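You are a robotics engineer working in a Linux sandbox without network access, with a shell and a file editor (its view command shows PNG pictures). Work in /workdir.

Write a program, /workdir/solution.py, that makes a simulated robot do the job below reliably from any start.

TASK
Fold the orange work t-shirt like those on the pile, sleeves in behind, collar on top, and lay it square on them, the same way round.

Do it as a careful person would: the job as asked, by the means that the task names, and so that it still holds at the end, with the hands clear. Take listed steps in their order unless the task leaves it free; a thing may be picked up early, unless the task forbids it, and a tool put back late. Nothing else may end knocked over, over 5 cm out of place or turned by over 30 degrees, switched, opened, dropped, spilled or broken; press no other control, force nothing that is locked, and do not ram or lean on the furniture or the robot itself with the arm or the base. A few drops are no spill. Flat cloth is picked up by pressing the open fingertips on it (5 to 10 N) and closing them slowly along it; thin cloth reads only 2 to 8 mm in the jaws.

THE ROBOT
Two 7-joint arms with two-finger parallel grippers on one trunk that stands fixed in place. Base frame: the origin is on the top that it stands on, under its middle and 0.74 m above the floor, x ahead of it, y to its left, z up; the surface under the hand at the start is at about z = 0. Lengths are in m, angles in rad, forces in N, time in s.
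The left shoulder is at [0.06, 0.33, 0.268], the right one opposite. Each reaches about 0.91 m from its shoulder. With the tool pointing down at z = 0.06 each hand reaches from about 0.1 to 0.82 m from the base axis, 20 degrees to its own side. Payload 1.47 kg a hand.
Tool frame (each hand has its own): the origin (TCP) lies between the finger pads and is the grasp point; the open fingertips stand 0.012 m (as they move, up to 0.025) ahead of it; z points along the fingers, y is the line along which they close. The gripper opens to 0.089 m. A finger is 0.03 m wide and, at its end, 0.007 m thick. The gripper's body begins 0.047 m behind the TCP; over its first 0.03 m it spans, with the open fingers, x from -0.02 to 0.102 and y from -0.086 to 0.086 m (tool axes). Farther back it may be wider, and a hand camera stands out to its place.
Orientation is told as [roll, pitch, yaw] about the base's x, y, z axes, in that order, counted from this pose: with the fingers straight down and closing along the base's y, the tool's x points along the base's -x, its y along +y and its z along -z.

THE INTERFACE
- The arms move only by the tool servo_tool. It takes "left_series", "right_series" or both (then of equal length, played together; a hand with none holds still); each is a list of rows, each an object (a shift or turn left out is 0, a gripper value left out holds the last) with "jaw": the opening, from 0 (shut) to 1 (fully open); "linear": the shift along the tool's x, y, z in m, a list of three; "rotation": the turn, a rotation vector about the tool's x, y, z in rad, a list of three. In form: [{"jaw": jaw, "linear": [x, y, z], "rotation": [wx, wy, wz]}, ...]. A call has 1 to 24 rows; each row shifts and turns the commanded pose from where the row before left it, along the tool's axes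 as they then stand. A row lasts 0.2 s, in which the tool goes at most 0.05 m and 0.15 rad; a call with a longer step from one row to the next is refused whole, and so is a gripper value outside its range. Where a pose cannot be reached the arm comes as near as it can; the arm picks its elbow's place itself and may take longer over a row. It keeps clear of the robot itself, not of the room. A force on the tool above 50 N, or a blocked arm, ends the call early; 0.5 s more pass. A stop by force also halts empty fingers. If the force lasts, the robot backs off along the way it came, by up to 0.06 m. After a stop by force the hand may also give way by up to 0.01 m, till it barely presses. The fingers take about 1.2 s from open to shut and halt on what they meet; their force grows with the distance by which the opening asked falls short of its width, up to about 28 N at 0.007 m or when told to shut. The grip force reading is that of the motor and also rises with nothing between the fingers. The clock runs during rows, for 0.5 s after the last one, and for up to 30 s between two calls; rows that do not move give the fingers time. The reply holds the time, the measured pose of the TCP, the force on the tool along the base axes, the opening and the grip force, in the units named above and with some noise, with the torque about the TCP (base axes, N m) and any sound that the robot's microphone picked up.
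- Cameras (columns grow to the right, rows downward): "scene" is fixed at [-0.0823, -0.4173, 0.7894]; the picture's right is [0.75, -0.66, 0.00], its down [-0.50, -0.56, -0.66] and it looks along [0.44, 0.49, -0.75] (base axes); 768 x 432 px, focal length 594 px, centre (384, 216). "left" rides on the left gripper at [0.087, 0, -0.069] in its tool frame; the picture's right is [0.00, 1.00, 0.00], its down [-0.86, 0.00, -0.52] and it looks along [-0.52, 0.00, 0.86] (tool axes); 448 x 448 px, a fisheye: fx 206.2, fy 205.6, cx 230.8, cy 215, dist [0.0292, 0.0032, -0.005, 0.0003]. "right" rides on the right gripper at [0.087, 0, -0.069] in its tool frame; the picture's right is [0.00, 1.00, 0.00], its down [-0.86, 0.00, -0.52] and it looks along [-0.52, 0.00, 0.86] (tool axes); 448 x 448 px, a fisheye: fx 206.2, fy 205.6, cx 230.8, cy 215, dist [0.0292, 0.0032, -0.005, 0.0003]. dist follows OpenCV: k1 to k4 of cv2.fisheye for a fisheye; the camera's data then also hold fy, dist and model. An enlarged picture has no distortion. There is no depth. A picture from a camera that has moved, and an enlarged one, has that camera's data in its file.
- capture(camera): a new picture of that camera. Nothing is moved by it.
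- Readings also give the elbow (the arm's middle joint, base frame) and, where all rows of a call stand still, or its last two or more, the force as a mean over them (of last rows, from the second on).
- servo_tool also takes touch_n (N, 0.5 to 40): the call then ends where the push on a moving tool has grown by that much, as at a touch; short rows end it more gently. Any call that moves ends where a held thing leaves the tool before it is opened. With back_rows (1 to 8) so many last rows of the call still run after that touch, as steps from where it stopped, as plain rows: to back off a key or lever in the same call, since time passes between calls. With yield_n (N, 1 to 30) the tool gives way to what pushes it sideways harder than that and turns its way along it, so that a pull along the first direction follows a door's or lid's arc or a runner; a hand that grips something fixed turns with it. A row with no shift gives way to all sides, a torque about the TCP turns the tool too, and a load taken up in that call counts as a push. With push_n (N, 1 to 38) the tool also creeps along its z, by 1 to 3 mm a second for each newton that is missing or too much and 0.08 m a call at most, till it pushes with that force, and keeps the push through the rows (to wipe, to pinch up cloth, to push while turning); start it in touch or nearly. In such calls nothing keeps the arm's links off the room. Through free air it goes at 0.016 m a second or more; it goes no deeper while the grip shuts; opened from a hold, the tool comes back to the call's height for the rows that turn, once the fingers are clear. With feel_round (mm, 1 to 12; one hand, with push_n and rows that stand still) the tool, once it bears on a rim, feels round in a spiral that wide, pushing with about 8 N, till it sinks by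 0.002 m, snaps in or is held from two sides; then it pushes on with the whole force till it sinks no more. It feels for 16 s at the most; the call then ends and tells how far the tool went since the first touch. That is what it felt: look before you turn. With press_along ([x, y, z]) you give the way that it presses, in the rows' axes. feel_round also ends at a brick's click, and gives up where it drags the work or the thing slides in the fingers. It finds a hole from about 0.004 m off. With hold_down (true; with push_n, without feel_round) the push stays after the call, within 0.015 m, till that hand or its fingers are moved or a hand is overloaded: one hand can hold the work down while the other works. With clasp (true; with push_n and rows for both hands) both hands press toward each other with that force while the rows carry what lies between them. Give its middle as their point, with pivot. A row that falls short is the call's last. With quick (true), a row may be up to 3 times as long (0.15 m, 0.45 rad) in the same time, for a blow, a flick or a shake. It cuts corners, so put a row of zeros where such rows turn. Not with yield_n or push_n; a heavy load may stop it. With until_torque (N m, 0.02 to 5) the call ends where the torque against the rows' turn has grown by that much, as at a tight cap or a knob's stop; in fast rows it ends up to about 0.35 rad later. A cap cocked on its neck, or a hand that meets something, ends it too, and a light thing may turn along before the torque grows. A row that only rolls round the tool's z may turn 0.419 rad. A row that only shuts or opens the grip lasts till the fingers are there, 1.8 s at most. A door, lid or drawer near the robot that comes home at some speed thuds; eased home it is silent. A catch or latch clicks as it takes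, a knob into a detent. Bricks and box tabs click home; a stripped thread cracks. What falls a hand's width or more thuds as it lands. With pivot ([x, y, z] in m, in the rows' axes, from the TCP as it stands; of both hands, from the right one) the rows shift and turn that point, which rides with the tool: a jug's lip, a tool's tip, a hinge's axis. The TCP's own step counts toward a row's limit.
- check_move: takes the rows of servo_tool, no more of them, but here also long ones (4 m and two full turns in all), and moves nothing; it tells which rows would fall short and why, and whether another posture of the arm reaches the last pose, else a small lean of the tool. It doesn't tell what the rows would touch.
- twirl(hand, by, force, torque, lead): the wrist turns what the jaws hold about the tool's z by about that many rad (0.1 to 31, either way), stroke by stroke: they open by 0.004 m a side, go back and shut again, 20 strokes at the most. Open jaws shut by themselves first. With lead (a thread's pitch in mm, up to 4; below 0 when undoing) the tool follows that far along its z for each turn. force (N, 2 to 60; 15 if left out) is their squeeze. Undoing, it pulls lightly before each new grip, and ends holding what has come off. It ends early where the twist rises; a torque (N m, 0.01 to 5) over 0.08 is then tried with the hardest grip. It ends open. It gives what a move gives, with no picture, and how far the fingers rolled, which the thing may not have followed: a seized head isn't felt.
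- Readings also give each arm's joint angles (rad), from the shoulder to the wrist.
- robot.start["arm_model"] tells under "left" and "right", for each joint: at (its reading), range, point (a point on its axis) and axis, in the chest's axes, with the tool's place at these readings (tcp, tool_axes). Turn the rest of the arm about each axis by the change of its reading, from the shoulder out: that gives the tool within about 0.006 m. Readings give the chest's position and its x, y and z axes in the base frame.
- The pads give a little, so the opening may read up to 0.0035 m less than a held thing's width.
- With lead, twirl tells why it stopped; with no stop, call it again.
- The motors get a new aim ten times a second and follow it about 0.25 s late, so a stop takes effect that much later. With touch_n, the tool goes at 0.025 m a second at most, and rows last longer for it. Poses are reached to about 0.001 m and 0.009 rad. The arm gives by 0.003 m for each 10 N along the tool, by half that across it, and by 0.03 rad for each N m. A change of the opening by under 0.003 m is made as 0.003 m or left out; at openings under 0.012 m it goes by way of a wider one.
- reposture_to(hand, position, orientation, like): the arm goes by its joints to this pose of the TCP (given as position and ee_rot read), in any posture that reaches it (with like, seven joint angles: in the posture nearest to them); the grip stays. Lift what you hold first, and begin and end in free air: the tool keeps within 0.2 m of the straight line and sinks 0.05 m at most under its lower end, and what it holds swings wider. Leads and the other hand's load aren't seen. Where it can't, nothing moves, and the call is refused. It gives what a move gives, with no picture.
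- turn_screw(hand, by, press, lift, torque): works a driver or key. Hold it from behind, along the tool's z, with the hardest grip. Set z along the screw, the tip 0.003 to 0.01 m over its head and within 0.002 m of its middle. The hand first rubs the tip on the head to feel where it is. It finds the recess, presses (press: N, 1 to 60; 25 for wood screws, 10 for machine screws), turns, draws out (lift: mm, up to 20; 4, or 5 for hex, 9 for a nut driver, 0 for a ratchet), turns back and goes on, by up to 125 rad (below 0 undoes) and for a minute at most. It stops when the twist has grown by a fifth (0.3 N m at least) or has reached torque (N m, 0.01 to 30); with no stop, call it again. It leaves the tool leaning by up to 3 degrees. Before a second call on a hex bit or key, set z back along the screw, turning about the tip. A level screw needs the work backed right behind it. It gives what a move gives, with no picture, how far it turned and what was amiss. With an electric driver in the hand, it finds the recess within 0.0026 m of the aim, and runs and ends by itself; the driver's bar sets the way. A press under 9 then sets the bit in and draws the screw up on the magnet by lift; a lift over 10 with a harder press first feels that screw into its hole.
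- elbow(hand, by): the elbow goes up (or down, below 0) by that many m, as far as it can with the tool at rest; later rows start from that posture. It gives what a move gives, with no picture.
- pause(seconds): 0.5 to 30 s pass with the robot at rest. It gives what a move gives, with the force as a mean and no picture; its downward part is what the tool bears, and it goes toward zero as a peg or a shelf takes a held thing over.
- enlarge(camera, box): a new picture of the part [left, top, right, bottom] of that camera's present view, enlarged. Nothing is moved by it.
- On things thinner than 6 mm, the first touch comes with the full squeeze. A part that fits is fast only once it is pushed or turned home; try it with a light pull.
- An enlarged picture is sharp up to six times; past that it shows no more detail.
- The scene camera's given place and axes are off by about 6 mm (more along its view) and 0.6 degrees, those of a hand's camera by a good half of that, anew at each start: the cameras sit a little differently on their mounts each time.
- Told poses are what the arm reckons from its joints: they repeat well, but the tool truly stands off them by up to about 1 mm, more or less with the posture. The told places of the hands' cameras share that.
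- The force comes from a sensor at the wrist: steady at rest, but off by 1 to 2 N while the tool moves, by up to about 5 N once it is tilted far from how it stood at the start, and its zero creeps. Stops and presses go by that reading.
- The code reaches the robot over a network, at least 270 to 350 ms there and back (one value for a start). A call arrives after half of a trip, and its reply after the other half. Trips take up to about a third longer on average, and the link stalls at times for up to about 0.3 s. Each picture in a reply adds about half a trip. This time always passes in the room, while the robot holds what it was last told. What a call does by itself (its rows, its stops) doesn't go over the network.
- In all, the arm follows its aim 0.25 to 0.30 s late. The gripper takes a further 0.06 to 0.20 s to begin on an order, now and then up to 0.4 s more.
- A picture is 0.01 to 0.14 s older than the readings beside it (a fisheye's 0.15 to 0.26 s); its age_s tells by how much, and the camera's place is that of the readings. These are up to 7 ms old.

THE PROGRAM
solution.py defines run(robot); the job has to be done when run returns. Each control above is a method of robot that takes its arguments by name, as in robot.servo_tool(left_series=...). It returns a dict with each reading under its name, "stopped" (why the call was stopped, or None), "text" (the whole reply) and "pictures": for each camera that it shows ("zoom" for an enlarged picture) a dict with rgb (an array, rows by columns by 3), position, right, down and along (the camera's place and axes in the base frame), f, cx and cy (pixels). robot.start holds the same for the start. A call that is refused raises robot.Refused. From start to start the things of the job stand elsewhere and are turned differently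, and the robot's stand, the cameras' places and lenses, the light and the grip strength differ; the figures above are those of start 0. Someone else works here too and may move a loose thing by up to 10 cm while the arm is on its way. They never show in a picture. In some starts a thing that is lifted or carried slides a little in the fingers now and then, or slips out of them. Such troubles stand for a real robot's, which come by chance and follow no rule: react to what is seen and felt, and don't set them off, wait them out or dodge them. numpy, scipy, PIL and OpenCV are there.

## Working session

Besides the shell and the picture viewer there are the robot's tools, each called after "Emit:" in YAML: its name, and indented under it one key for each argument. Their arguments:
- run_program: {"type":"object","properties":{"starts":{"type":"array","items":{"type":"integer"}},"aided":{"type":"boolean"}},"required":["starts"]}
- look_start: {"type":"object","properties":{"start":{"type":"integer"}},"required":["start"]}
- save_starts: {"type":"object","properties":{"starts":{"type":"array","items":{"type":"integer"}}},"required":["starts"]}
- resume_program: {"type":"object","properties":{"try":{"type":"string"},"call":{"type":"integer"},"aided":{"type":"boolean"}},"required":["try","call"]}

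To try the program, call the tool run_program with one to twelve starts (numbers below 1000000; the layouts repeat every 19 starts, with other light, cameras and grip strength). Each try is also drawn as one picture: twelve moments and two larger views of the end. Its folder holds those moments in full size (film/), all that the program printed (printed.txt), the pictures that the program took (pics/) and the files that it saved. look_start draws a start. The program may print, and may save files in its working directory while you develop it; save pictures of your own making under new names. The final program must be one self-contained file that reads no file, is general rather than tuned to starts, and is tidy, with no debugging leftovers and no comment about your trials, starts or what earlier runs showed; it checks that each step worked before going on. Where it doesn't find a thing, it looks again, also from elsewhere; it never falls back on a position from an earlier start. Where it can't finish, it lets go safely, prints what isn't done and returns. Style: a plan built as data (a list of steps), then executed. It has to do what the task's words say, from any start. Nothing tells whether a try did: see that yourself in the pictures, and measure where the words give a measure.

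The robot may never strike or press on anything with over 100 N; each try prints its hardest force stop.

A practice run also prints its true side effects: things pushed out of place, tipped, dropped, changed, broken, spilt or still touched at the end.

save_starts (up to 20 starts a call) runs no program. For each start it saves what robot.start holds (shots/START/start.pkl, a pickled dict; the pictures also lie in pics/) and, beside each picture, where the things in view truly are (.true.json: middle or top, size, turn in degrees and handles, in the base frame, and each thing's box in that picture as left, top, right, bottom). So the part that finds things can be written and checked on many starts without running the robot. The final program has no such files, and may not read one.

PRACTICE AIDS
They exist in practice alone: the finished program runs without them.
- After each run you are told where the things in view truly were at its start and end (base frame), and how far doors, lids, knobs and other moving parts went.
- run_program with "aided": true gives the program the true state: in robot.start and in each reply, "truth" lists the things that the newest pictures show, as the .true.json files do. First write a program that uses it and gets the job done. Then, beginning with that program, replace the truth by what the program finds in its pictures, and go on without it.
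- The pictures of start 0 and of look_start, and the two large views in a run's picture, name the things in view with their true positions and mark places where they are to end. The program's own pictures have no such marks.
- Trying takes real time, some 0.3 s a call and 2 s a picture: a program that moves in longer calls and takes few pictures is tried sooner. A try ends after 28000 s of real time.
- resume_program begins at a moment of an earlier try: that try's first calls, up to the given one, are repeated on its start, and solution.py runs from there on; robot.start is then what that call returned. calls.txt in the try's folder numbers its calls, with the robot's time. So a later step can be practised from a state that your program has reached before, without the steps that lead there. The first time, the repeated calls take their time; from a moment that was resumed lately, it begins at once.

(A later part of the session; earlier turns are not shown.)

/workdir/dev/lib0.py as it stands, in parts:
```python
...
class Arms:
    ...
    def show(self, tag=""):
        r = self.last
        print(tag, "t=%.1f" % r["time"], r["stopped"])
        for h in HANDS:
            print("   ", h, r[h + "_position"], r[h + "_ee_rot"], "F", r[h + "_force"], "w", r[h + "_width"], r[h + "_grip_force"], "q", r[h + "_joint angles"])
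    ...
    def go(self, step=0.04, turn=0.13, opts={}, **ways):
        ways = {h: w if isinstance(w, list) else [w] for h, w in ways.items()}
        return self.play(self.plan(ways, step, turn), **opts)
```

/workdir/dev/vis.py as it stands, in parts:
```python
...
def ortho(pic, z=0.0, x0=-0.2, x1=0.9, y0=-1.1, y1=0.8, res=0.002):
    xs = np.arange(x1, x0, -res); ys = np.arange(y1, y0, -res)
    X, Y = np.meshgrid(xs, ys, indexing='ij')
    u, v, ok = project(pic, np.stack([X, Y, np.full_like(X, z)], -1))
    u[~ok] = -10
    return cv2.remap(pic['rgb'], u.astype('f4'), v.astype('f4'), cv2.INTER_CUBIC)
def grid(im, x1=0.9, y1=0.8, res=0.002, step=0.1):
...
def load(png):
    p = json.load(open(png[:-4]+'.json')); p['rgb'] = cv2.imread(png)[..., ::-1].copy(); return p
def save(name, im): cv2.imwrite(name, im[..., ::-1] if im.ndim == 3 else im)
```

View /workdir/runs/003_start0/film.png

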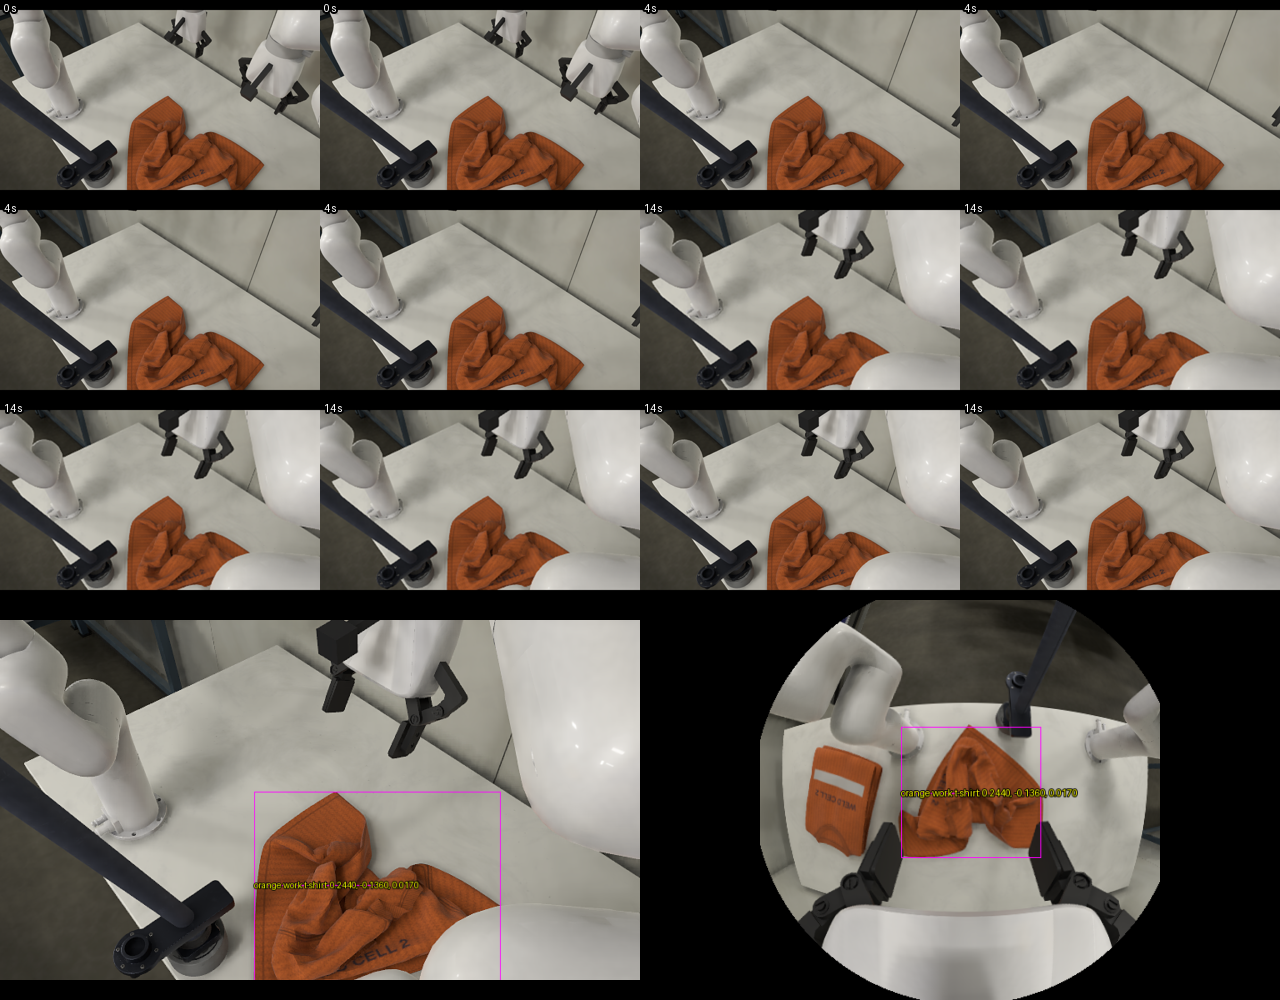

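```bash
cd /workdir; cat > tmp/a.py <<'EOF'
import sys; sys.path.insert(0,'dev')
from vis import *
d='runs/003_start0/pics/'
a=np.hstack([cv2.resize(load(d+n+'.png')['rgb'],(672,672),interpolation=cv2.INTER_CUBIC) for n in ('007_zoom','008_zoom','003_right')])
b=grid(ortho(load(d+'006_right.png'),y0=-1.116,y1=0.9),y1=0.9)
c=grid(ortho(load(d+'003_right.png'),y0=-1.116,y1=0.9),y1=0.9)
save('tmp/o.jpg',np.vstack([a,np.hstack([b[:,:1008],c[:,:1008]])]))
EOF
python3 tmp/a.py
```

```text
(no output)
```

View /workdir/tmp/o.jpg

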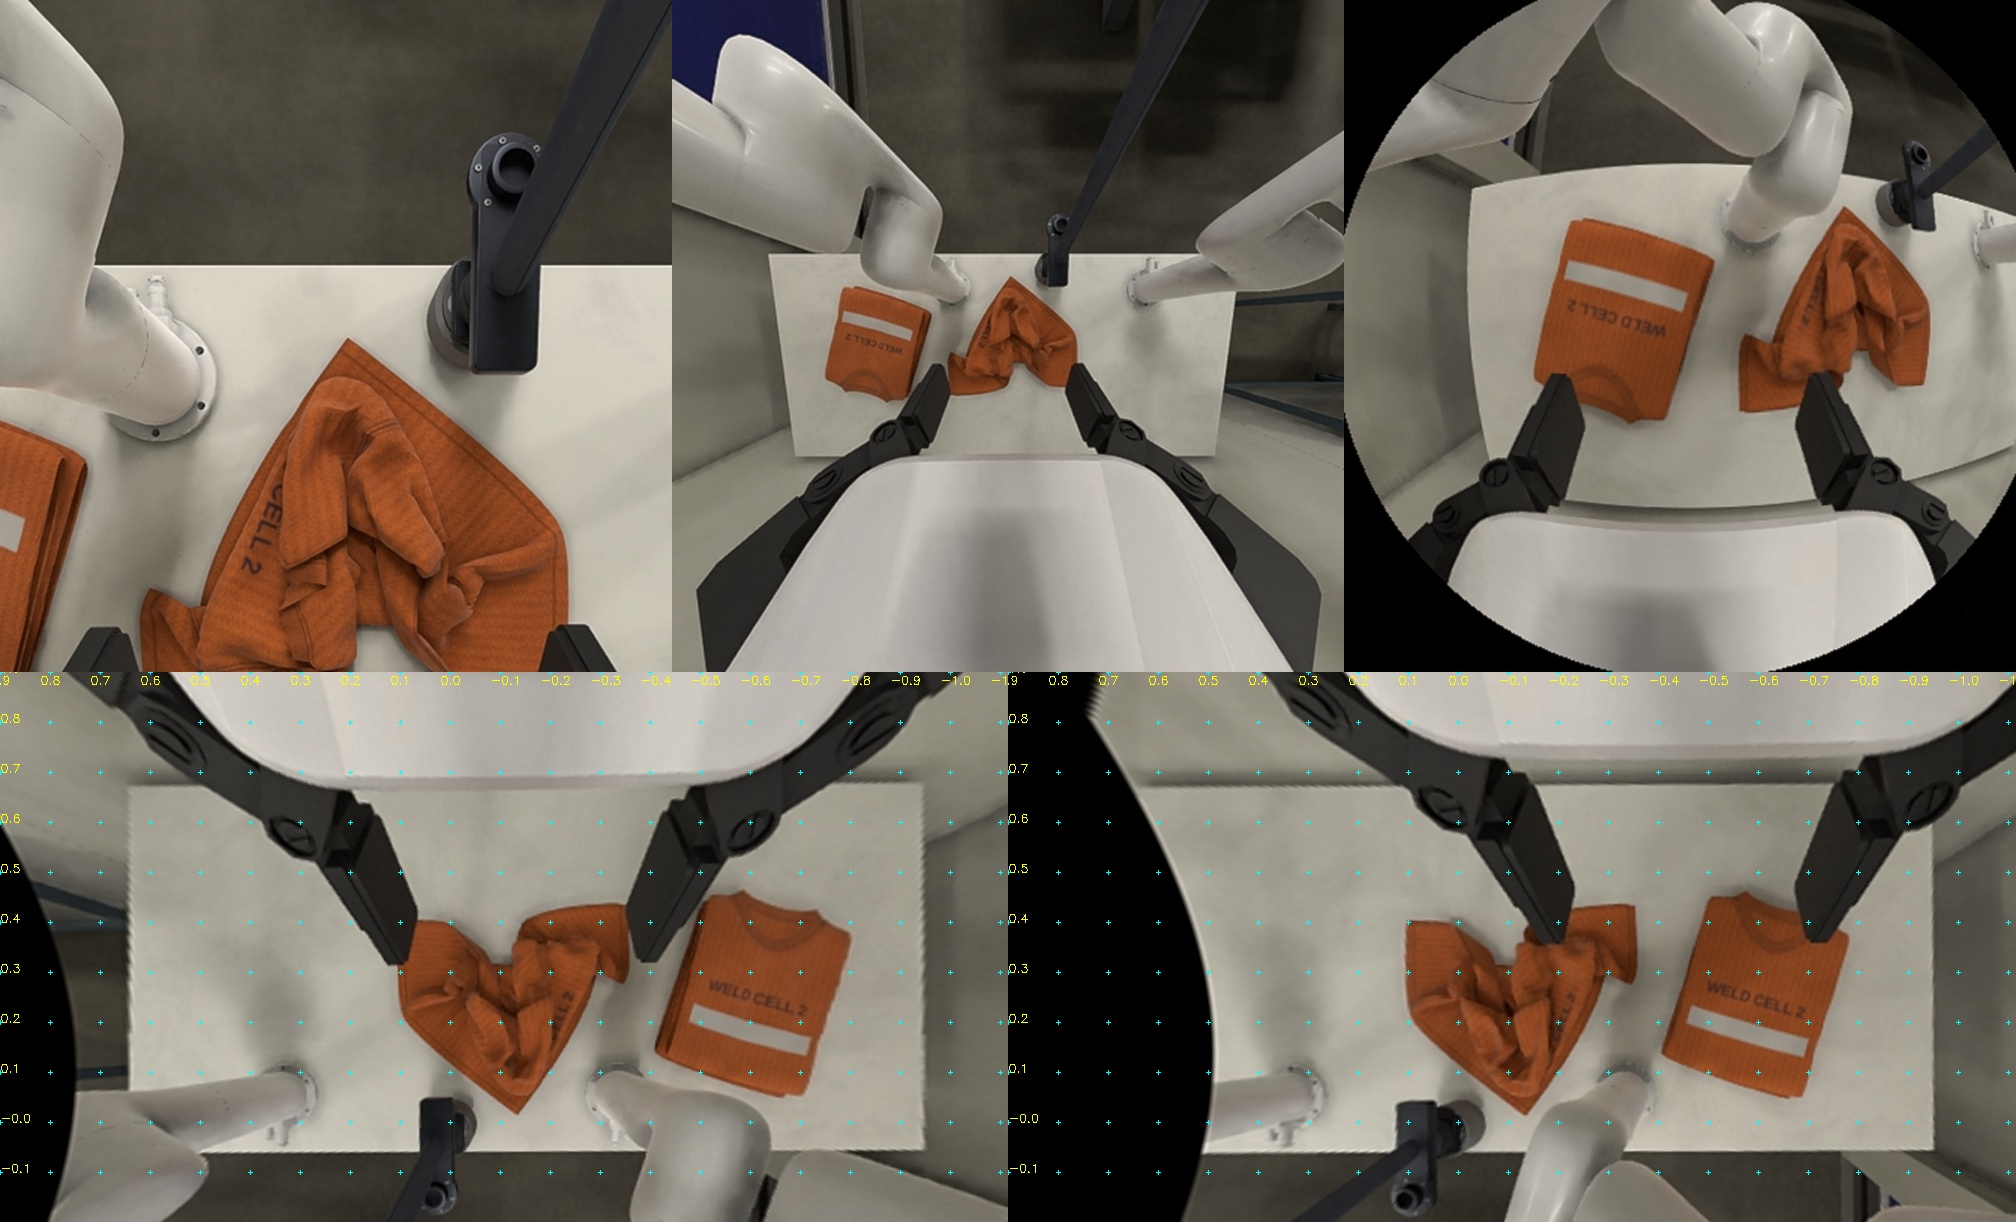

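```bash
cd /workdir; cat > dev/kin.py <<'EOF'
import numpy as np, pickle
from scipy.spatial.transform import Rotation as Rot
from scipy.optimize import least_squares
DOWN = np.diag([-1.0, 1.0, -1.0])
def rot(roll=0.0, pitch=0.0, yaw=0.0):
    return Rot.from_euler("xyz", [roll, pitch, yaw]).as_matrix() @ DOWN
S = pickle.load(open('/workdir/shots/1/start.pkl','rb'))
def rod(a, t):
    K = np.array([[0,-a[2],a[1]],[a[2],0,-a[0]],[-a[1],a[0],0]])
    return np.eye(3) + np.sin(t)*K + (1-np.cos(t))*K@K
class Arm:
    def __init__(s, h, start=S):
        m = start['arm_model'][h]; c = np.array(start['chest position'])
        s.at = np.array(m['at']); s.rng = np.array(m['range']); s.pt = np.array(m['point'])+c; s.ax = np.array(m['axis']); s.ax/=np.linalg.norm(s.ax,axis=1)[:,None]
        s.tcp = np.array(m['tcp'])+c; s.R = Rot.from_matrix(np.array(m['tool_axes'])).as_matrix()
    def fk(s, q):
        R, t = np.eye(3), np.zeros(3); pts=[]; axs=[]
        for i in range(7):
            pts.append(R@s.pt[i]+t); axs.append(R@s.ax[i])
            Q = rod(s.ax[i], q[i]-s.at[i]); t = t + R@(s.pt[i]-Q@s.pt[i]); R = R@Q
        return R@s.tcp+t, R@s.R, np.array(pts), np.array(axs)
    def ik(s, p, R, q0, it=100):
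        q = np.array(q0, float)
        for _ in range(it):
            P, Q, pts, axs = s.fk(q)
            e = np.r_[p-P, 0.3*Rot.from_matrix(R@Q.T).as_rotvec()]
            if np.linalg.norm(e) < 3e-4: break
            J = np.vstack([np.cross(axs, P-pts).T, 0.3*axs.T])
            dq = J.T@np.linalg.solve(J@J.T+4e-4*np.eye(6), e)
            dq *= min(1, 0.3/np.abs(dq).max())
            q = np.clip(q+dq, s.rng[:,0], s.rng[:,1])
        return q, np.linalg.norm(e)
if __name__ == '__main__':
    np.set_printoptions(precision=3, suppress=True, linewidth=200)
    for h in ('left','right'):
        a = Arm(h); print(h, a.fk(np.zeros(7))); print(a.fk(a.at)[:2], S['arm_model'][h]['tool_axes'])
EOF
python3 dev/kin.py
cat > tmp/a.py <<'EOF'
import sys; sys.path.insert(0,'dev')
from vis import *
for i in (0,4):
  s=pickle.load(open(f'shots/{i}/start.pkl','rb'))
  save(f'tmp/w{i}.png',np.hstack([ortho(s['pictures'][c],x0=0.6,x1=1.0,y0=-0.4,y1=0.1,res=0.001) for c in ('left','right')]))
save('tmp/o.jpg',np.vstack([cv2.imread(f'tmp/w{i}.png')[...,::-1] for i in (0,4)]))
EOF
python3 tmp/a.py
```

```text
left (array([-0.041,  0.33 ,  1.15 ]), array([[-1.   ,  0.   ,  0.001],
       [-0.   , -1.   ,  0.   ],
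       [ 0.001,  0.   ,  1.   ]]), array([[ 0.06 ,  0.33 ,  0.268],
       [ 0.06 ,  0.33 ,  0.268],
       [ 0.06 ,  0.33 ,  0.561],
       [ 0.113,  0.33 ,  0.561],
       [ 0.035,  0.33 ,  0.904],
       [ 0.035,  0.33 ,  0.904],
       [-0.041,  0.33 ,  1.001]]), array([[ 0.,  0., -1.],
       [ 0.,  1.,  0.],
       [ 0., -0., -1.],
       [-0.,  1., -0.],
       [-0., -0., -1.],
       [ 0.,  1., -0.],
       [ 0., -0., -1.]]))
(array([ 0.385, -0.074,  0.335]), array([[-1.   ,  0.   ,  0.   ],
       [ 0.   ,  1.   ,  0.   ],
       [-0.   ,  0.001, -1.   ]])) [[-1.0, 0.0002, 0.0003], [0.0002, 1.0, 0.0005], [-0.0003, 0.0005, -1.0]]
right (array([-0.041, -0.33 ,  1.15 ]), array([[-1.   ,  0.   , -0.001],
       [-0.   , -1.   ,  0.   ],
       [-0.001,  0.   ,  1.   ]]), array([[ 0.06 , -0.33 ,  0.268],
       [ 0.06 , -0.33 ,  0.268],
       [ 0.06 , -0.33 ,  0.561],
       [ 0.113, -0.33 ,  0.561],
       [ 0.035, -0.33 ,  0.903],
       [ 0.035, -0.33 ,  0.903],
       [-0.041, -0.33 ,  1.   ]]), array([[ 0.,  0.,  1.],
       [-0.,  1.,  0.],
       [-0.,  0.,  1.],
       [-0.,  1., -0.],
       [-0.,  0.,  1.],
       [-0.,  1., -0.],
       [-0.,  0.,  1.]]))
(array([ 0.404, -0.451,  0.33 ]), array([[-1.   ,  0.001, -0.   ],
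       [ 0.001,  1.   , -0.   ],
       [ 0.   , -0.   , -1.   ]])) [[-1.0, 0.0006, -0.0004], [0.0006, 1.0, -0.0001], [0.0004, -0.0001, -1.0]]
```

View /workdir/tmp/o.jpg

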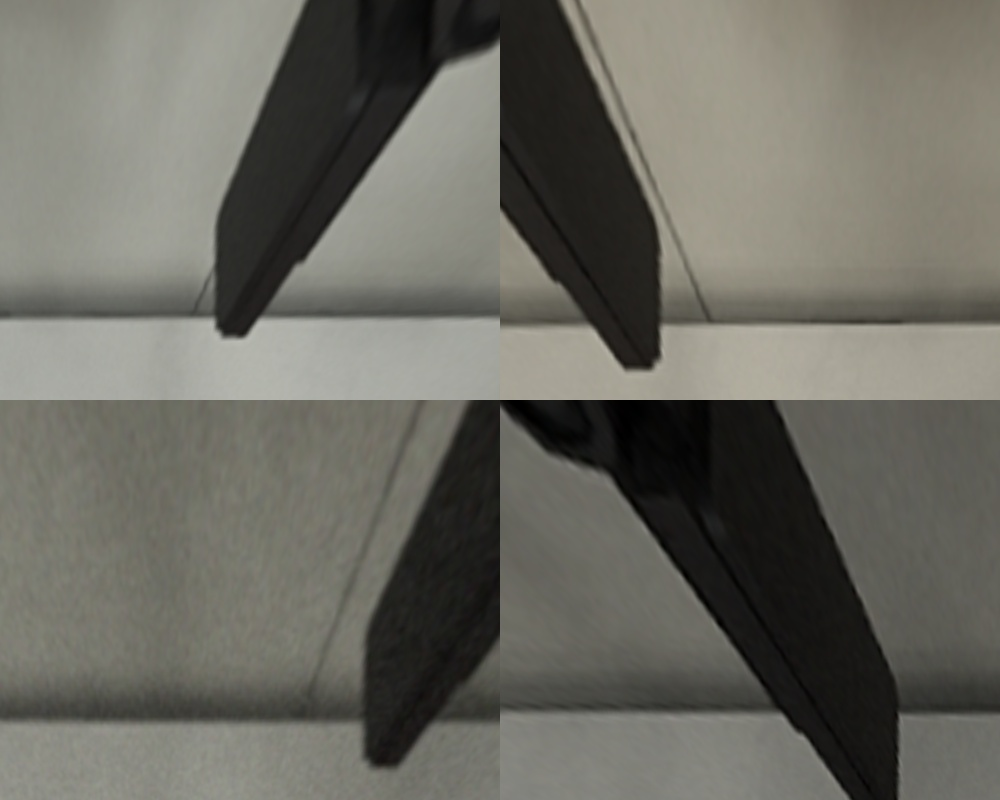

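```bash
cd /workdir; python3 -c "
from PIL import Image, ImageDraw
W=Image.new('RGB',(576*3,324*3))
for j in range(9):
    i=10+j
    W.paste(Image.open(f'shots/{i}/pics/000_scene.png').resize((576,324)),(576*(j%3),324*(j//3)))
    ImageDraw.Draw(W).text((576*(j%3)+5,324*(j//3)+5),str(i),fill=(255,255,0))
W.save('tmp/o.jpg',quality=90)
"
```

```text
(no output)
```

View /workdir/tmp/o.jpg

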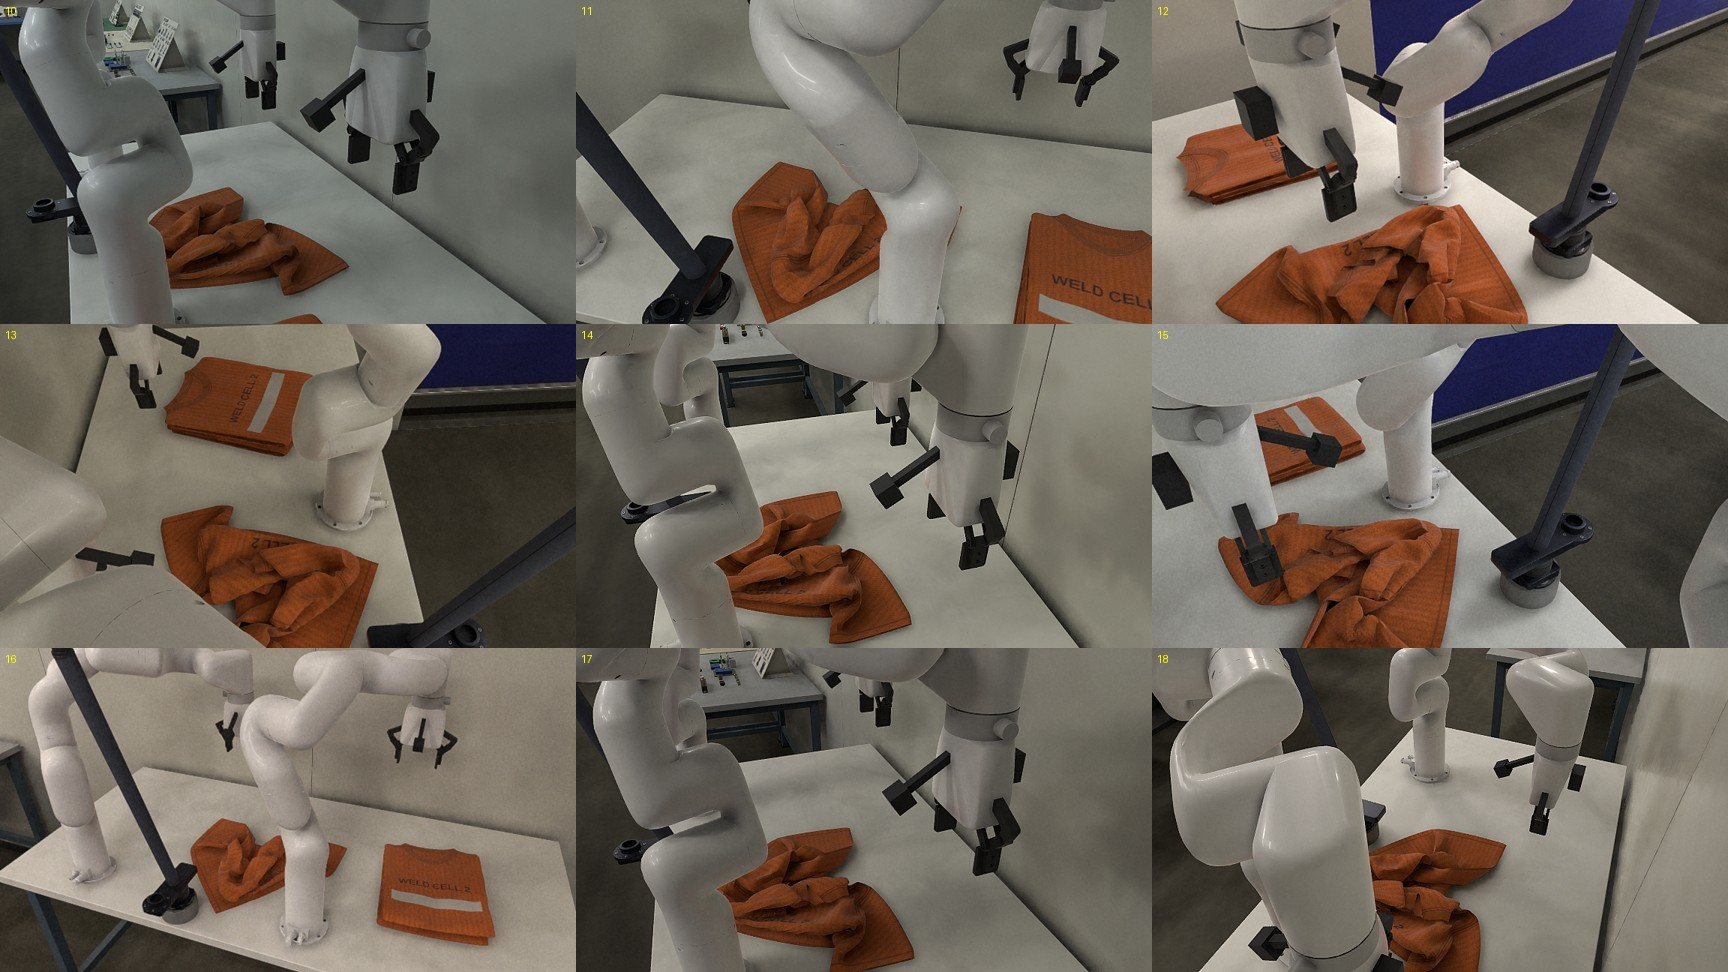

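```bash
cd /workdir; cat > dev/e1.py <<'EOF'
def truth(r):
    for t in r.get("truth", []):
        if "own_corners" in t: print("   TRUTH", t["own_corners"], t["neck"], t["lies_open"], t["top_z"])
def run(robot):
    A = Arms(robot)
    t=time.time()
    def lap(tag):
        nonlocal t
        A.show(tag); print("   real %.1f" % (time.time()-t)); t=time.time()
    # turn both hands so that the cameras face outward
    yl = np.pi - 0.1
    g = np.array([0.438, 0.095]) + 0.025*np.array([-1.1, -0.9])
    A.go(left=[((g[0], g[1], 0.25), rot(0,0,1.5)), ((g[0], g[1], 0.15), rot(0,0,yl), 0.6), ((g[0], g[1], 0.04), None, 0.6)],
         right=[((0.35,-0.4,0.35), rot(0,0,1.5)), ((0.35,-0.35,0.3), rot(0,0,3.0)), ((0.35,-0.3,0.3), rot(0,0,3.9))])
    lap("above")
    robot.capture(camera="left")
    A.go(left=((g[0], g[1], 0.005),), step=0.01, opts=dict(touch_n=4)); lap("touch"); print(A.last["text"])
    rows = [{"jaw": float(j)} for j in np.linspace(0.6, 0, 11)[1:]] + [{"jaw":0.0}]*2
    A.last = robot.servo_tool(left_series=rows, push_n=7); lap("pinch"); print(A.last["text"])
    robot.capture(camera="left")
    A.go(left=((g[0], g[1], 0.06),), step=0.02); lap("lift")
    robot.capture(camera="left")
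    A.go(left=((0.56, 0.12, 0.06),), step=0.02); lap("pull")
    truth(robot.capture(camera="right")); robot.capture(camera="scene")
    A.go(left=((0.55, 0.12, 0.25),), step=0.02); lap("pull")
    truth(robot.capture(camera="right")); robot.capture(camera="scene")
EOF
cat dev/lib0.py dev/e1.py > solution.py
```

```text
(no output)
```

Emit:
run_program:
  starts: [16]
  aided: true

```text
start 16: the program ran to its end; ended at 31 s after 14 calls; force stops 0; side effects: shirt is still touched; picture: runs/004_start16/film.png
truly, at the start (base frame, m): orange work t-shirt middle [0.246, -0.125, 0.017], its own corners (two of the hem, then the upper outer ends) [[0.438, 0.095, 0.002], [0.021, -0.096, 0.002], [0.423, -0.334, 0.002], [0.263, -0.047, 0.07]], the middle of its top edge [0.282, -0.175, 0.04], 35% lying open; folded orange t-shirt middle [0.312, -0.628, 0.029], turned -82.0 degrees; folded orange t-shirt middle [0.314, -0.616, 0.009], turned -85.0 degrees
truly, at the end (base frame, m): orange work t-shirt middle [0.348, -0.06, 0.037], its own corners (two of the hem, then the upper outer ends) [[0.574, 0.117, 0.227], [0.179, 0.079, 0.003], [0.397, -0.353, 0.001], [0.399, 0.068, 0.094]], the middle of its top edge [0.344, -0.143, 0.029], 32% lying open; folded orange t-shirt middle [0.312, -0.628, 0.029], turned -82.0 degrees; folded orange t-shirt middle [0.314, -0.616, 0.009], turned -85.0 degrees
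e on the tool changed by as much as was asked; the commanded pose now lies on the row's line, as far along as the tool got
pinch t=20.4 None
    left [0.4117, 0.0711, 0.0269] [0.002, 0.005, 3.037] F [-0.4, -2.3, 6.9] w 0.006 6.1 q [0.534, 0.267, 0.096, 2.377, -0.058, 0.496, 0.572]
    right [0.3493, -0.2996, 0.2993] [0.002, -0.002, -2.384] F [-0.1, -0.1, -0.2] w 0.0888 0.0 q [0.098, -0.651, 0.007, 2.407, 0.0, 1.386, -0.654]
   real 99.1
time: 20.4
left_position: [0.4117, 0.0711, 0.0269]
left_ee_rot: [0.002, 0.005, 3.037]
left_force: [-0.4, -2.3, 6.9]
left_mean force: [-0.35, -2.16, 7.08]
left_wrist_torque: [-0.06, 0.01, 0.0]
left_width: 0.006
left_grip_force: 6.1
left_joint angles: [0.534, 0.267, 0.096, 2.377, -0.058, 0.496, 0.572]
left_elbow: [0.167, 0.2609, 0.5371]
right_position: [0.3493, -0.2996, 0.2993]
right_ee_rot: [0.002, -0.002, -2.384]
right_force: [-0.1, -0.1, -0.2]
right_mean force: [-0.07, 0.02, -0.23]
right_wrist_torque: [0.0, -0.02, 0.0]
right_width: 0.0888
right_grip_force: 0.0
right_joint angles: [0.098, -0.651, 0.007, 2.407, 0.0, 1.386, -0.654]
right_elbow: [-0.0749, -0.3431, 0.533]
left joints allow a turn about the tool's z of: [4.363, -3.316]
chest position: [0.0, 0.0, 0.2679]
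chest axes: [[1.0, 0.0, 0.0001], [0.0, 1.0, 0.0], [-0.0001, 0.0, 1.0]]
lift t=22.4 None
    left [0.4086, 0.0746, 0.0558] [0.0, 0.002, 3.037] F [0.0, -0.1, 0.0] w 0.006 5.3 q [0.525, 0.18, 0.106, 2.384, -0.037, 0.576, 0.555]
    right [0.3493, -0.2996, 0.2993] [0.002, -0.002, -2.384] F [0.0, -0.2, -0.2] w 0.0888 0.1 q [0.098, -0.651, 0.007, 2.407, 0.0, 1.386, -0.654]
   real 19.7
pull t=25.4 None
    left [0.5598, 0.1206, 0.0594] [0.002, 0.0, 3.037] F [-0.7, -0.6, -0.7] w 0.006 5.4 q [0.361, 0.463, 0.038, 1.939, -0.024, 0.74, 0.307]
    right [0.3493, -0.2996, 0.2993] [0.004, -0.002, -2.384] F [-0.3, 0.0, -0.4] w 0.0888 0.2 q [0.098, -0.651, 0.007, 2.407, 0.0, 1.386, -0.654]
   real 30.0
   TRUTH [[0.585, 0.119, 0.036], [0.104, 0.017, 0.003], [0.42, -0.339, 0.001], [0.353, 0.044, 0.053]] [0.313, -0.162, 0.034] 0.32 0.061
pull t=29.3 None
    left [0.5497, 0.1188, 0.2509] [0.002, 0.003, 3.037] F [-0.1, -0.3, -0.8] w 0.006 5.6 q [0.36, 0.197, 0.052, 1.733, -0.01, 1.21, 0.311]
    right [0.3493, -0.2996, 0.2993] [0.002, -0.002, -2.384] F [0.0, 0.1, -0.3] w 0.0888 0.1 q [0.098, -0.651, 0.007, 2.407, 0.0, 1.386, -0.654]
   real 45.8
   TRUTH [[0.574, 0.117, 0.227], [0.179, 0.079, 0.003], [0.397, -0.353, 0.001], [0.399, 0.068, 0.094]] [0.344, -0.143, 0.029] 0.32 0.241
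```

```bash
cd /workdir; d=$(ls -d runs/* | tail -1); grep -v -E "^(right_|chest|left_elbow|left joints|right joints)" $d/printed.txt | cut -c1-220; ls $d/pics
```

```text
above t=7.8 None
    left [0.4107, 0.0725, 0.041] [-0.002, -0.003, 3.039] F [0.2, 0.1, 0.3] w 0.0528 0.0 q [0.529, 0.229, 0.101, 2.374, -0.042, 0.546, 0.56]
    right [0.3495, -0.2999, 0.2993] [0.004, -0.002, -2.382] F [-0.1, 0.0, -0.3] w 0.0888 0.1 q [0.099, -0.651, 0.005, 2.407, 0.0, 1.386, -0.656]
   real 8.4
STOPPED stopped in row 3 (left hand): the force on the tool changed by as much as was asked; the commanded pose now lies on the row's line, as far along as the tool got
touch t=10.3 stopped in row 3 (left hand): the force on the tool changed by as much as was asked; the commanded pose now lies on the row's line, as far along as the tool got
    left [0.4112, 0.0724, 0.0251] [0.0, -0.003, 3.037] F [-0.2, 0.3, 1.8] w 0.0528 0.4 q [0.531, 0.272, 0.098, 2.374, -0.052, 0.501, 0.565]
    right [0.3493, -0.2996, 0.2993] [0.002, -0.002, -2.384] F [-0.1, 0.1, -0.3] w 0.0888 0.0 q [0.098, -0.651, 0.007, 2.407, 0.0, 1.386, -0.654]
   real 17.3
time: 10.3
left_position: [0.4112, 0.0724, 0.0251]
left_ee_rot: [0.0, -0.003, 3.037]
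left_force: [-0.2, 0.3, 1.8]
left_wrist_torque: [0.02, 0.02, -0.01]
left_width: 0.0528
left_grip_force: 0.4
left_joint angles: [0.531, 0.272, 0.098, 2.374, -0.052, 0.501, 0.565]
stopped in row 3 (left hand): the force on the tool changed by as much as was asked; the commanded pose now lies on the row's line, as far along as the tool got
pinch t=20.4 None
    left [0.4117, 0.0711, 0.0269] [0.002, 0.005, 3.037] F [-0.4, -2.3, 6.9] w 0.006 6.1 q [0.534, 0.267, 0.096, 2.377, -0.058, 0.496, 0.572]
    right [0.3493, -0.2996, 0.2993] [0.002, -0.002, -2.384] F [-0.1, -0.1, -0.2] w 0.0888 0.0 q [0.098, -0.651, 0.007, 2.407, 0.0, 1.386, -0.654]
   real 99.1
time: 20.4
left_position: [0.4117, 0.0711, 0.0269]
left_ee_rot: [0.002, 0.005, 3.037]
left_force: [-0.4, -2.3, 6.9]
left_mean force: [-0.35, -2.16, 7.08]
left_wrist_torque: [-0.06, 0.01, 0.0]
left_width: 0.006
left_grip_force: 6.1
left_joint angles: [0.534, 0.267, 0.096, 2.377, -0.058, 0.496, 0.572]
lift t=22.4 None
    left [0.4086, 0.0746, 0.0558] [0.0, 0.002, 3.037] F [0.0, -0.1, 0.0] w 0.006 5.3 q [0.525, 0.18, 0.106, 2.384, -0.037, 0.576, 0.555]
    right [0.3493, -0.2996, 0.2993] [0.002, -0.002, -2.384] F [0.0, -0.2, -0.2] w 0.0888 0.1 q [0.098, -0.651, 0.007, 2.407, 0.0, 1.386, -0.654]
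   real 19.7
pull t=25.4 None
    left [0.5598, 0.1206, 0.0594] [0.002, 0.0, 3.037] F [-0.7, -0.6, -0.7] w 0.006 5.4 q [0.361, 0.463, 0.038, 1.939, -0.024, 0.74, 0.307]
    right [0.3493, -0.2996, 0.2993] [0.004, -0.002, -2.384] F [-0.3, 0.0, -0.4] w 0.0888 0.2 q [0.098, -0.651, 0.007, 2.407, 0.0, 1.386, -0.654]
   real 30.0
   TRUTH [[0.585, 0.119, 0.036], [0.104, 0.017, 0.003], [0.42, -0.339, 0.001], [0.353, 0.044, 0.053]] [0.313, -0.162, 0.034] 0.32 0.061
pull t=29.3 None
    left [0.5497, 0.1188, 0.2509] [0.002, 0.003, 3.037] F [-0.1, -0.3, -0.8] w 0.006 5.6 q [0.36, 0.197, 0.052, 1.733, -0.01, 1.21, 0.311]
    right [0.3493, -0.2996, 0.2993] [0.002, -0.002, -2.384] F [0.0, 0.1, -0.3] w 0.0888 0.1 q [0.098, -0.651, 0.007, 2.407, 0.0, 1.386, -0.654]
   real 45.8
   TRUTH [[0.574, 0.117, 0.227], [0.179, 0.079, 0.003], [0.397, -0.353, 0.001], [0.399, 0.068, 0.094]] [0.344, -0.143, 0.029] 0.32 0.241
000_left.json
000_left.png
000_right.json
000_right.png
000_scene.json
000_scene.png
004_left.json
004_left.png
008_left.json
008_left.png
010_left.json
010_left.png
013_right.json
013_right.png
014_scene.json
014_scene.png
016_right.json
016_right.png
017_scene.json
017_scene.png
```

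```bash
cd /workdir; which gcc g++ cc clang tcc rustc go as ld; python3 -c "import numba" ; python3 -m pip list 2>/dev/null; python3 --version; lscpu | head -20; cat > dev/mont.py <<'EOF'
import sys, glob, os
from PIL import Image, ImageDraw
# usage: mont.py run [first call] [last call] [height] [width]
d = sorted(glob.glob(f'/workdir/runs/{int(sys.argv[1]):03d}_*'))[0]
a = int(sys.argv[2]) if len(sys.argv) > 2 else 1
b = int(sys.argv[3]) if len(sys.argv) > 3 else 9999
H = int(sys.argv[4]) if len(sys.argv) > 4 else 400
WW = int(sys.argv[5]) if len(sys.argv) > 5 else 1600
fs = [f for f in sorted(glob.glob(d + '/pics/*.png')) if a <= int(os.path.basename(f)[:3]) <= b]
x = y = 0; items = []
for f in fs:
    im = Image.open(f).convert('RGB'); im = im.resize((im.width * H // im.height, H), Image.LANCZOS)
    if x + im.width > WW: x = 0; y += H
    ImageDraw.Draw(im).text((4, 4), os.path.basename(f)[:-4], fill=(255, 255, 0))
    items.append((im, x, y)); x += im.width
W = Image.new('RGB', (WW, y + H))
for im, x, y in items: W.paste(im, (x, y))
W.save('/workdir/tmp/o.jpg', quality=88)
EOF
python3 dev/mont.py 4
```

```text
Python 3.13.15which: no gcc in (/usr/local/sbin:/usr/local/bin:/usr/sbin:/usr/bin:/sbin:/bin)
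which: no g++ in (/usr/local/sbin:/usr/local/bin:/usr/sbin:/usr/bin:/sbin:/bin)
which: no cc in (/usr/local/sbin:/usr/local/bin:/usr/sbin:/usr/bin:/sbin:/bin)
which: no clang in (/usr/local/sbin:/usr/local/bin:/usr/sbin:/usr/bin:/sbin:/bin)
which: no tcc in (/usr/local/sbin:/usr/local/bin:/usr/sbin:/usr/bin:/sbin:/bin)
which: no rustc in (/usr/local/sbin:/usr/local/bin:/usr/sbin:/usr/bin:/sbin:/bin)
which: no go in (/usr/local/sbin:/usr/local/bin:/usr/sbin:/usr/bin:/sbin:/bin)
which: no as in (/usr/local/sbin:/usr/local/bin:/usr/sbin:/usr/bin:/sbin:/bin)
which: no ld in (/usr/local/sbin:/usr/local/bin:/usr/sbin:/usr/bin:/sbin:/bin)
Traceback (most recent call last):
  File "<string>", line 1, in <module>
    import numba
ModuleNotFoundError: No module named 'numba'
bash: lscpu: command not found
```

View /workdir/tmp/o.jpg

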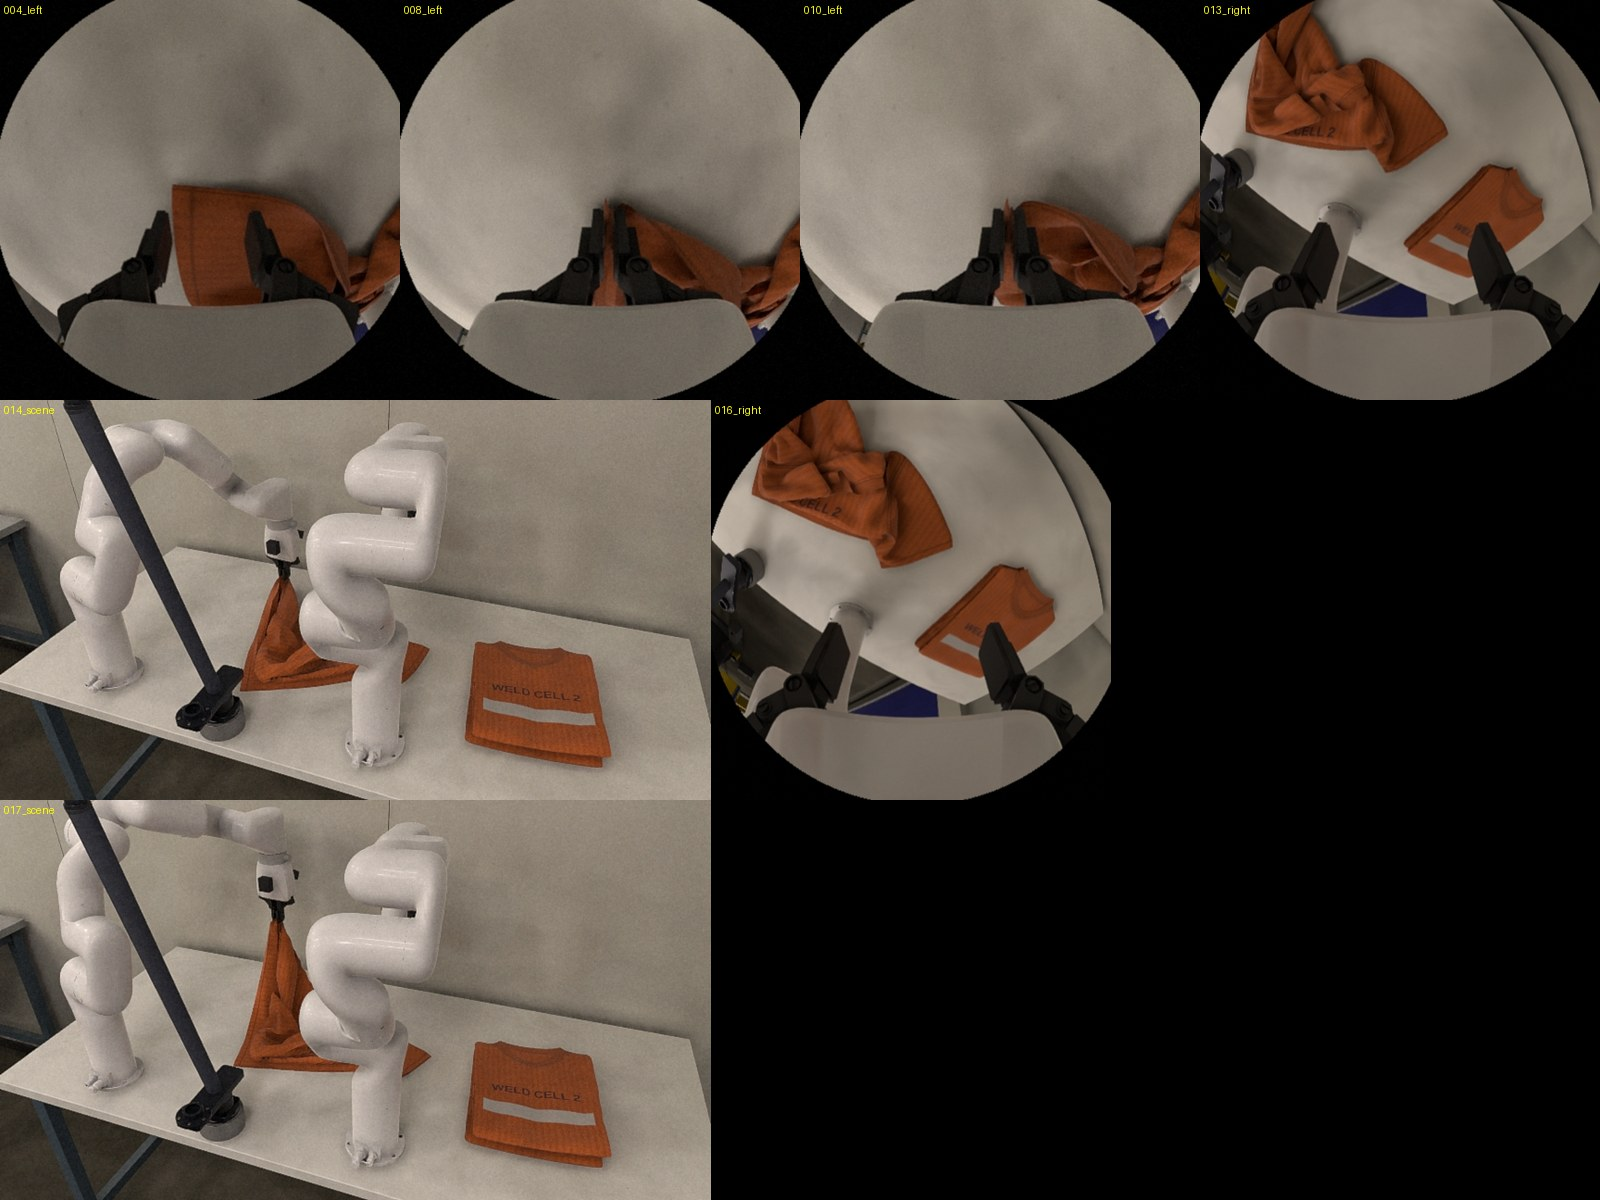

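```bash
cd /workdir; cat > dev/e1.py <<'EOF'
def run(robot):
    print("begin", time.time() % 10000)
    A = Arms(robot)
    q7 = robot.start["right_joint angles"][6]
    s = 1 if q7 > 0 else -1
    A.go(step=0.05, turn=0.149, left=[((0.42, 0.0, 0.38), rot(0,0,1.5)), ((0.42, 0.0, 0.42), rot(0,0,3.0))],
         right=[((0.38,-0.5,0.38), rot(0,0,s*1.5)), ((0.38,-0.6,0.38), rot(0,0,np.pi))])
    A.show()
    robot.capture(camera="left"); robot.capture(camera="right")
    robot.enlarge(camera="left", box=[150,60,400,310])
    robot.enlarge(camera="right", box=[130,80,330,280])
    print("end", time.time() % 10000)
EOF
cat dev/lib0.py dev/e1.py > solution.py
```

```text
(no output)
```

Emit:
run_program:
  starts: [3,7,12,17]

```text
start 3: the program ran to its end; ended at 7 s after 5 calls; force stops 0; side effects: none; picture: runs/005_start3/film.png
truly, at the start (base frame, m): orange work t-shirt middle [0.227, -0.158, 0.017], its own corners (two of the hem, then the upper outer ends) [[0.46, 0.019, 0.002], [0.013, -0.084, 0.002], [0.359, -0.398, 0.002], [0.26, -0.085, 0.07]], the middle of its top edge [0.253, -0.215, 0.04], 35% lying open; folded orange t-shirt middle [0.208, -0.585, 0.029], turned -95.0 degrees; folded orange t-shirt middle [0.213, -0.588, 0.009], turned -97.0 degrees
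truly, at the end (base frame, m): orange work t-shirt middle [0.227, -0.158, 0.017], its own corners (two of the hem, then the upper outer ends) [[0.46, 0.019, 0.002], [0.013, -0.084, 0.002], [0.359, -0.398, 0.002], [0.26, -0.085, 0.07]], the middle of its top edge [0.253, -0.215, 0.04], 35% lying open; folded orange t-shirt middle [0.208, -0.585, 0.029], turned -95.0 degrees; folded orange t-shirt middle [0.213, -0.588, 0.009], turned -97.0 degrees
begin 601.1578526496887
 t=5.3 None
    left [0.4198, 0.0006, 0.4204] [0.002, 0.002, 3.004] F [-0.3, -0.4, 0.4] w 0.0888 0.1 q [0.792, 0.089, -0.056, 1.381, 0.007, 1.669, 0.6]
    right [0.3804, -0.6, 0.3801] [-0.004, 0.004, -3.138] F [0.1, 0.1, 0.0] w 0.0888 0.0 q [-0.801, -0.188, 0.086, 1.806, 0.021, 1.524, -0.721]
end 613.9545121192932

start 7: the program ran to its end; ended at 7 s after 5 calls; force stops 0; side effects: none; picture: runs/005_start7/film.png
truly, at the start (base frame, m): orange work t-shirt middle [0.192, -0.135, 0.017], its own corners (two of the hem, then the upper outer ends) [[0.311, 0.132, 0.002], [-0.031, -0.174, 0.002], [0.423, -0.282, 0.002], [0.186, -0.055, 0.07]], the middle of its top edge [0.242, -0.172, 0.04], 35% lying open; folded orange t-shirt middle [0.229, -0.594, 0.029], turned -82.0 degrees; folded orange t-shirt middle [0.231, -0.582, 0.009], turned -85.0 degrees
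truly, at the end (base frame, m): orange work t-shirt middle [0.192, -0.135, 0.017], its own corners (two of the hem, then the upper outer ends) [[0.311, 0.132, 0.002], [-0.031, -0.174, 0.002], [0.423, -0.282, 0.002], [0.186, -0.055, 0.07]], the middle of its top edge [0.242, -0.172, 0.04], 35% lying open; folded orange t-shirt middle [0.229, -0.594, 0.029], turned -82.0 degrees; folded orange t-shirt middle [0.231, -0.582, 0.009], turned -85.0 degrees
begin 600.1483330726624
 t=5.4 None
    left [0.4203, -0.0, 0.419] [0.0, 0.002, 2.998] F [0.2, 0.0, 0.0] w 0.0888 0.1 q [0.74, 0.091, 0.003, 1.382, -0.002, 1.667, 0.599]
    right [0.3805, -0.5999, 0.3799] [-0.004, -0.004, 3.138] F [-0.3, 0.7, -0.2] w 0.0888 0.0 q [-0.641, -0.183, -0.052, 1.801, -0.009, 1.527, -0.688]
end 612.372311592102

start 12: the program ran to its end; ended at 8 s after 5 calls; force stops 0; side effects: none; picture: runs/005_start12/film.png
truly, at the start (base frame, m): orange work t-shirt middle [0.254, -0.155, 0.017], its own corners (two of the hem, then the upper outer ends) [[0.328, 0.128, 0.002], [0.04, -0.229, 0.002], [0.506, -0.263, 0.002], [0.235, -0.077, 0.07]], the middle of its top edge [0.309, -0.184, 0.04], 35% lying open; folded orange t-shirt middle [0.285, -0.665, 0.029], turned -99.0 degrees; folded orange t-shirt middle [0.29, -0.663, 0.009], turned -101.0 degrees
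truly, at the end (base frame, m): orange work t-shirt middle [0.254, -0.155, 0.017], its own corners (two of the hem, then the upper outer ends) [[0.328, 0.128, 0.002], [0.04, -0.229, 0.002], [0.506, -0.263, 0.002], [0.235, -0.077, 0.07]], the middle of its top edge [0.309, -0.184, 0.04], 35% lying open; folded orange t-shirt middle [0.285, -0.665, 0.029], turned -99.0 degrees; folded orange t-shirt middle [0.29, -0.663, 0.009], turned -101.0 degrees
begin 602.0101923942566
 t=5.4 None
    left [0.42, 0.0002, 0.4204] [0.0, 0.002, 2.998] F [0.0, 0.2, 0.4] w 0.0889 0.0 q [0.754, 0.091, -0.012, 1.379, 0.0, 1.67, 0.597]
    right [0.38, -0.5996, 0.3795] [-0.002, 0.002, 3.142] F [-0.1, -0.6, -0.4] w 0.0889 0.1 q [-0.442, -0.194, -0.227, 1.808, -0.042, 1.524, -0.661]
end 613.8531494140625

start 17: the program ran to its end; ended at 8 s after 5 calls; force stops 0; side effects: none; picture: runs/005_start17/film.png
truly, at the start (base frame, m): orange work t-shirt middle [0.234, -0.155, 0.017], its own corners (two of the hem, then the upper outer ends) [[0.426, 0.065, 0.002], [0.009, -0.126, 0.002], [0.411, -0.364, 0.002], [0.251, -0.077, 0.07]], the middle of its top edge [0.27, -0.205, 0.04], 35% lying open; folded orange t-shirt middle [0.27, -0.658, 0.029], turned -67.0 degrees; folded orange t-shirt middle [0.269, -0.66, 0.009], turned -70.0 degrees
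truly, at the end (base frame, m): orange work t-shirt middle [0.234, -0.155, 0.017], its own corners (two of the hem, then the upper outer ends) [[0.426, 0.065, 0.002], [0.009, -0.126, 0.002], [0.411, -0.364, 0.002], [0.251, -0.077, 0.07]], the middle of its top edge [0.27, -0.205, 0.04], 35% lying open; folded orange t-shirt middle [0.27, -0.658, 0.029], turned -67.0 degrees; folded orange t-shirt middle [0.269, -0.66, 0.009], turned -70.0 degrees
begin 601.3324933052063
 t=5.4 None
    left [0.4197, 0.0002, 0.4201] [-0.001, 0.001, 3.005] F [0.0, -0.3, 0.1] w 0.0887 0.1 q [0.63, 0.093, 0.124, 1.377, -0.012, 1.672, 0.614]
    right [0.3803, -0.6006, 0.3807] [0.0, -0.003, -3.138] F [-0.1, -0.1, -0.1] w 0.0887 0.1 q [-0.738, -0.183, 0.033, 1.798, 0.003, 1.529, -0.709]
end 613.6774611473083
```

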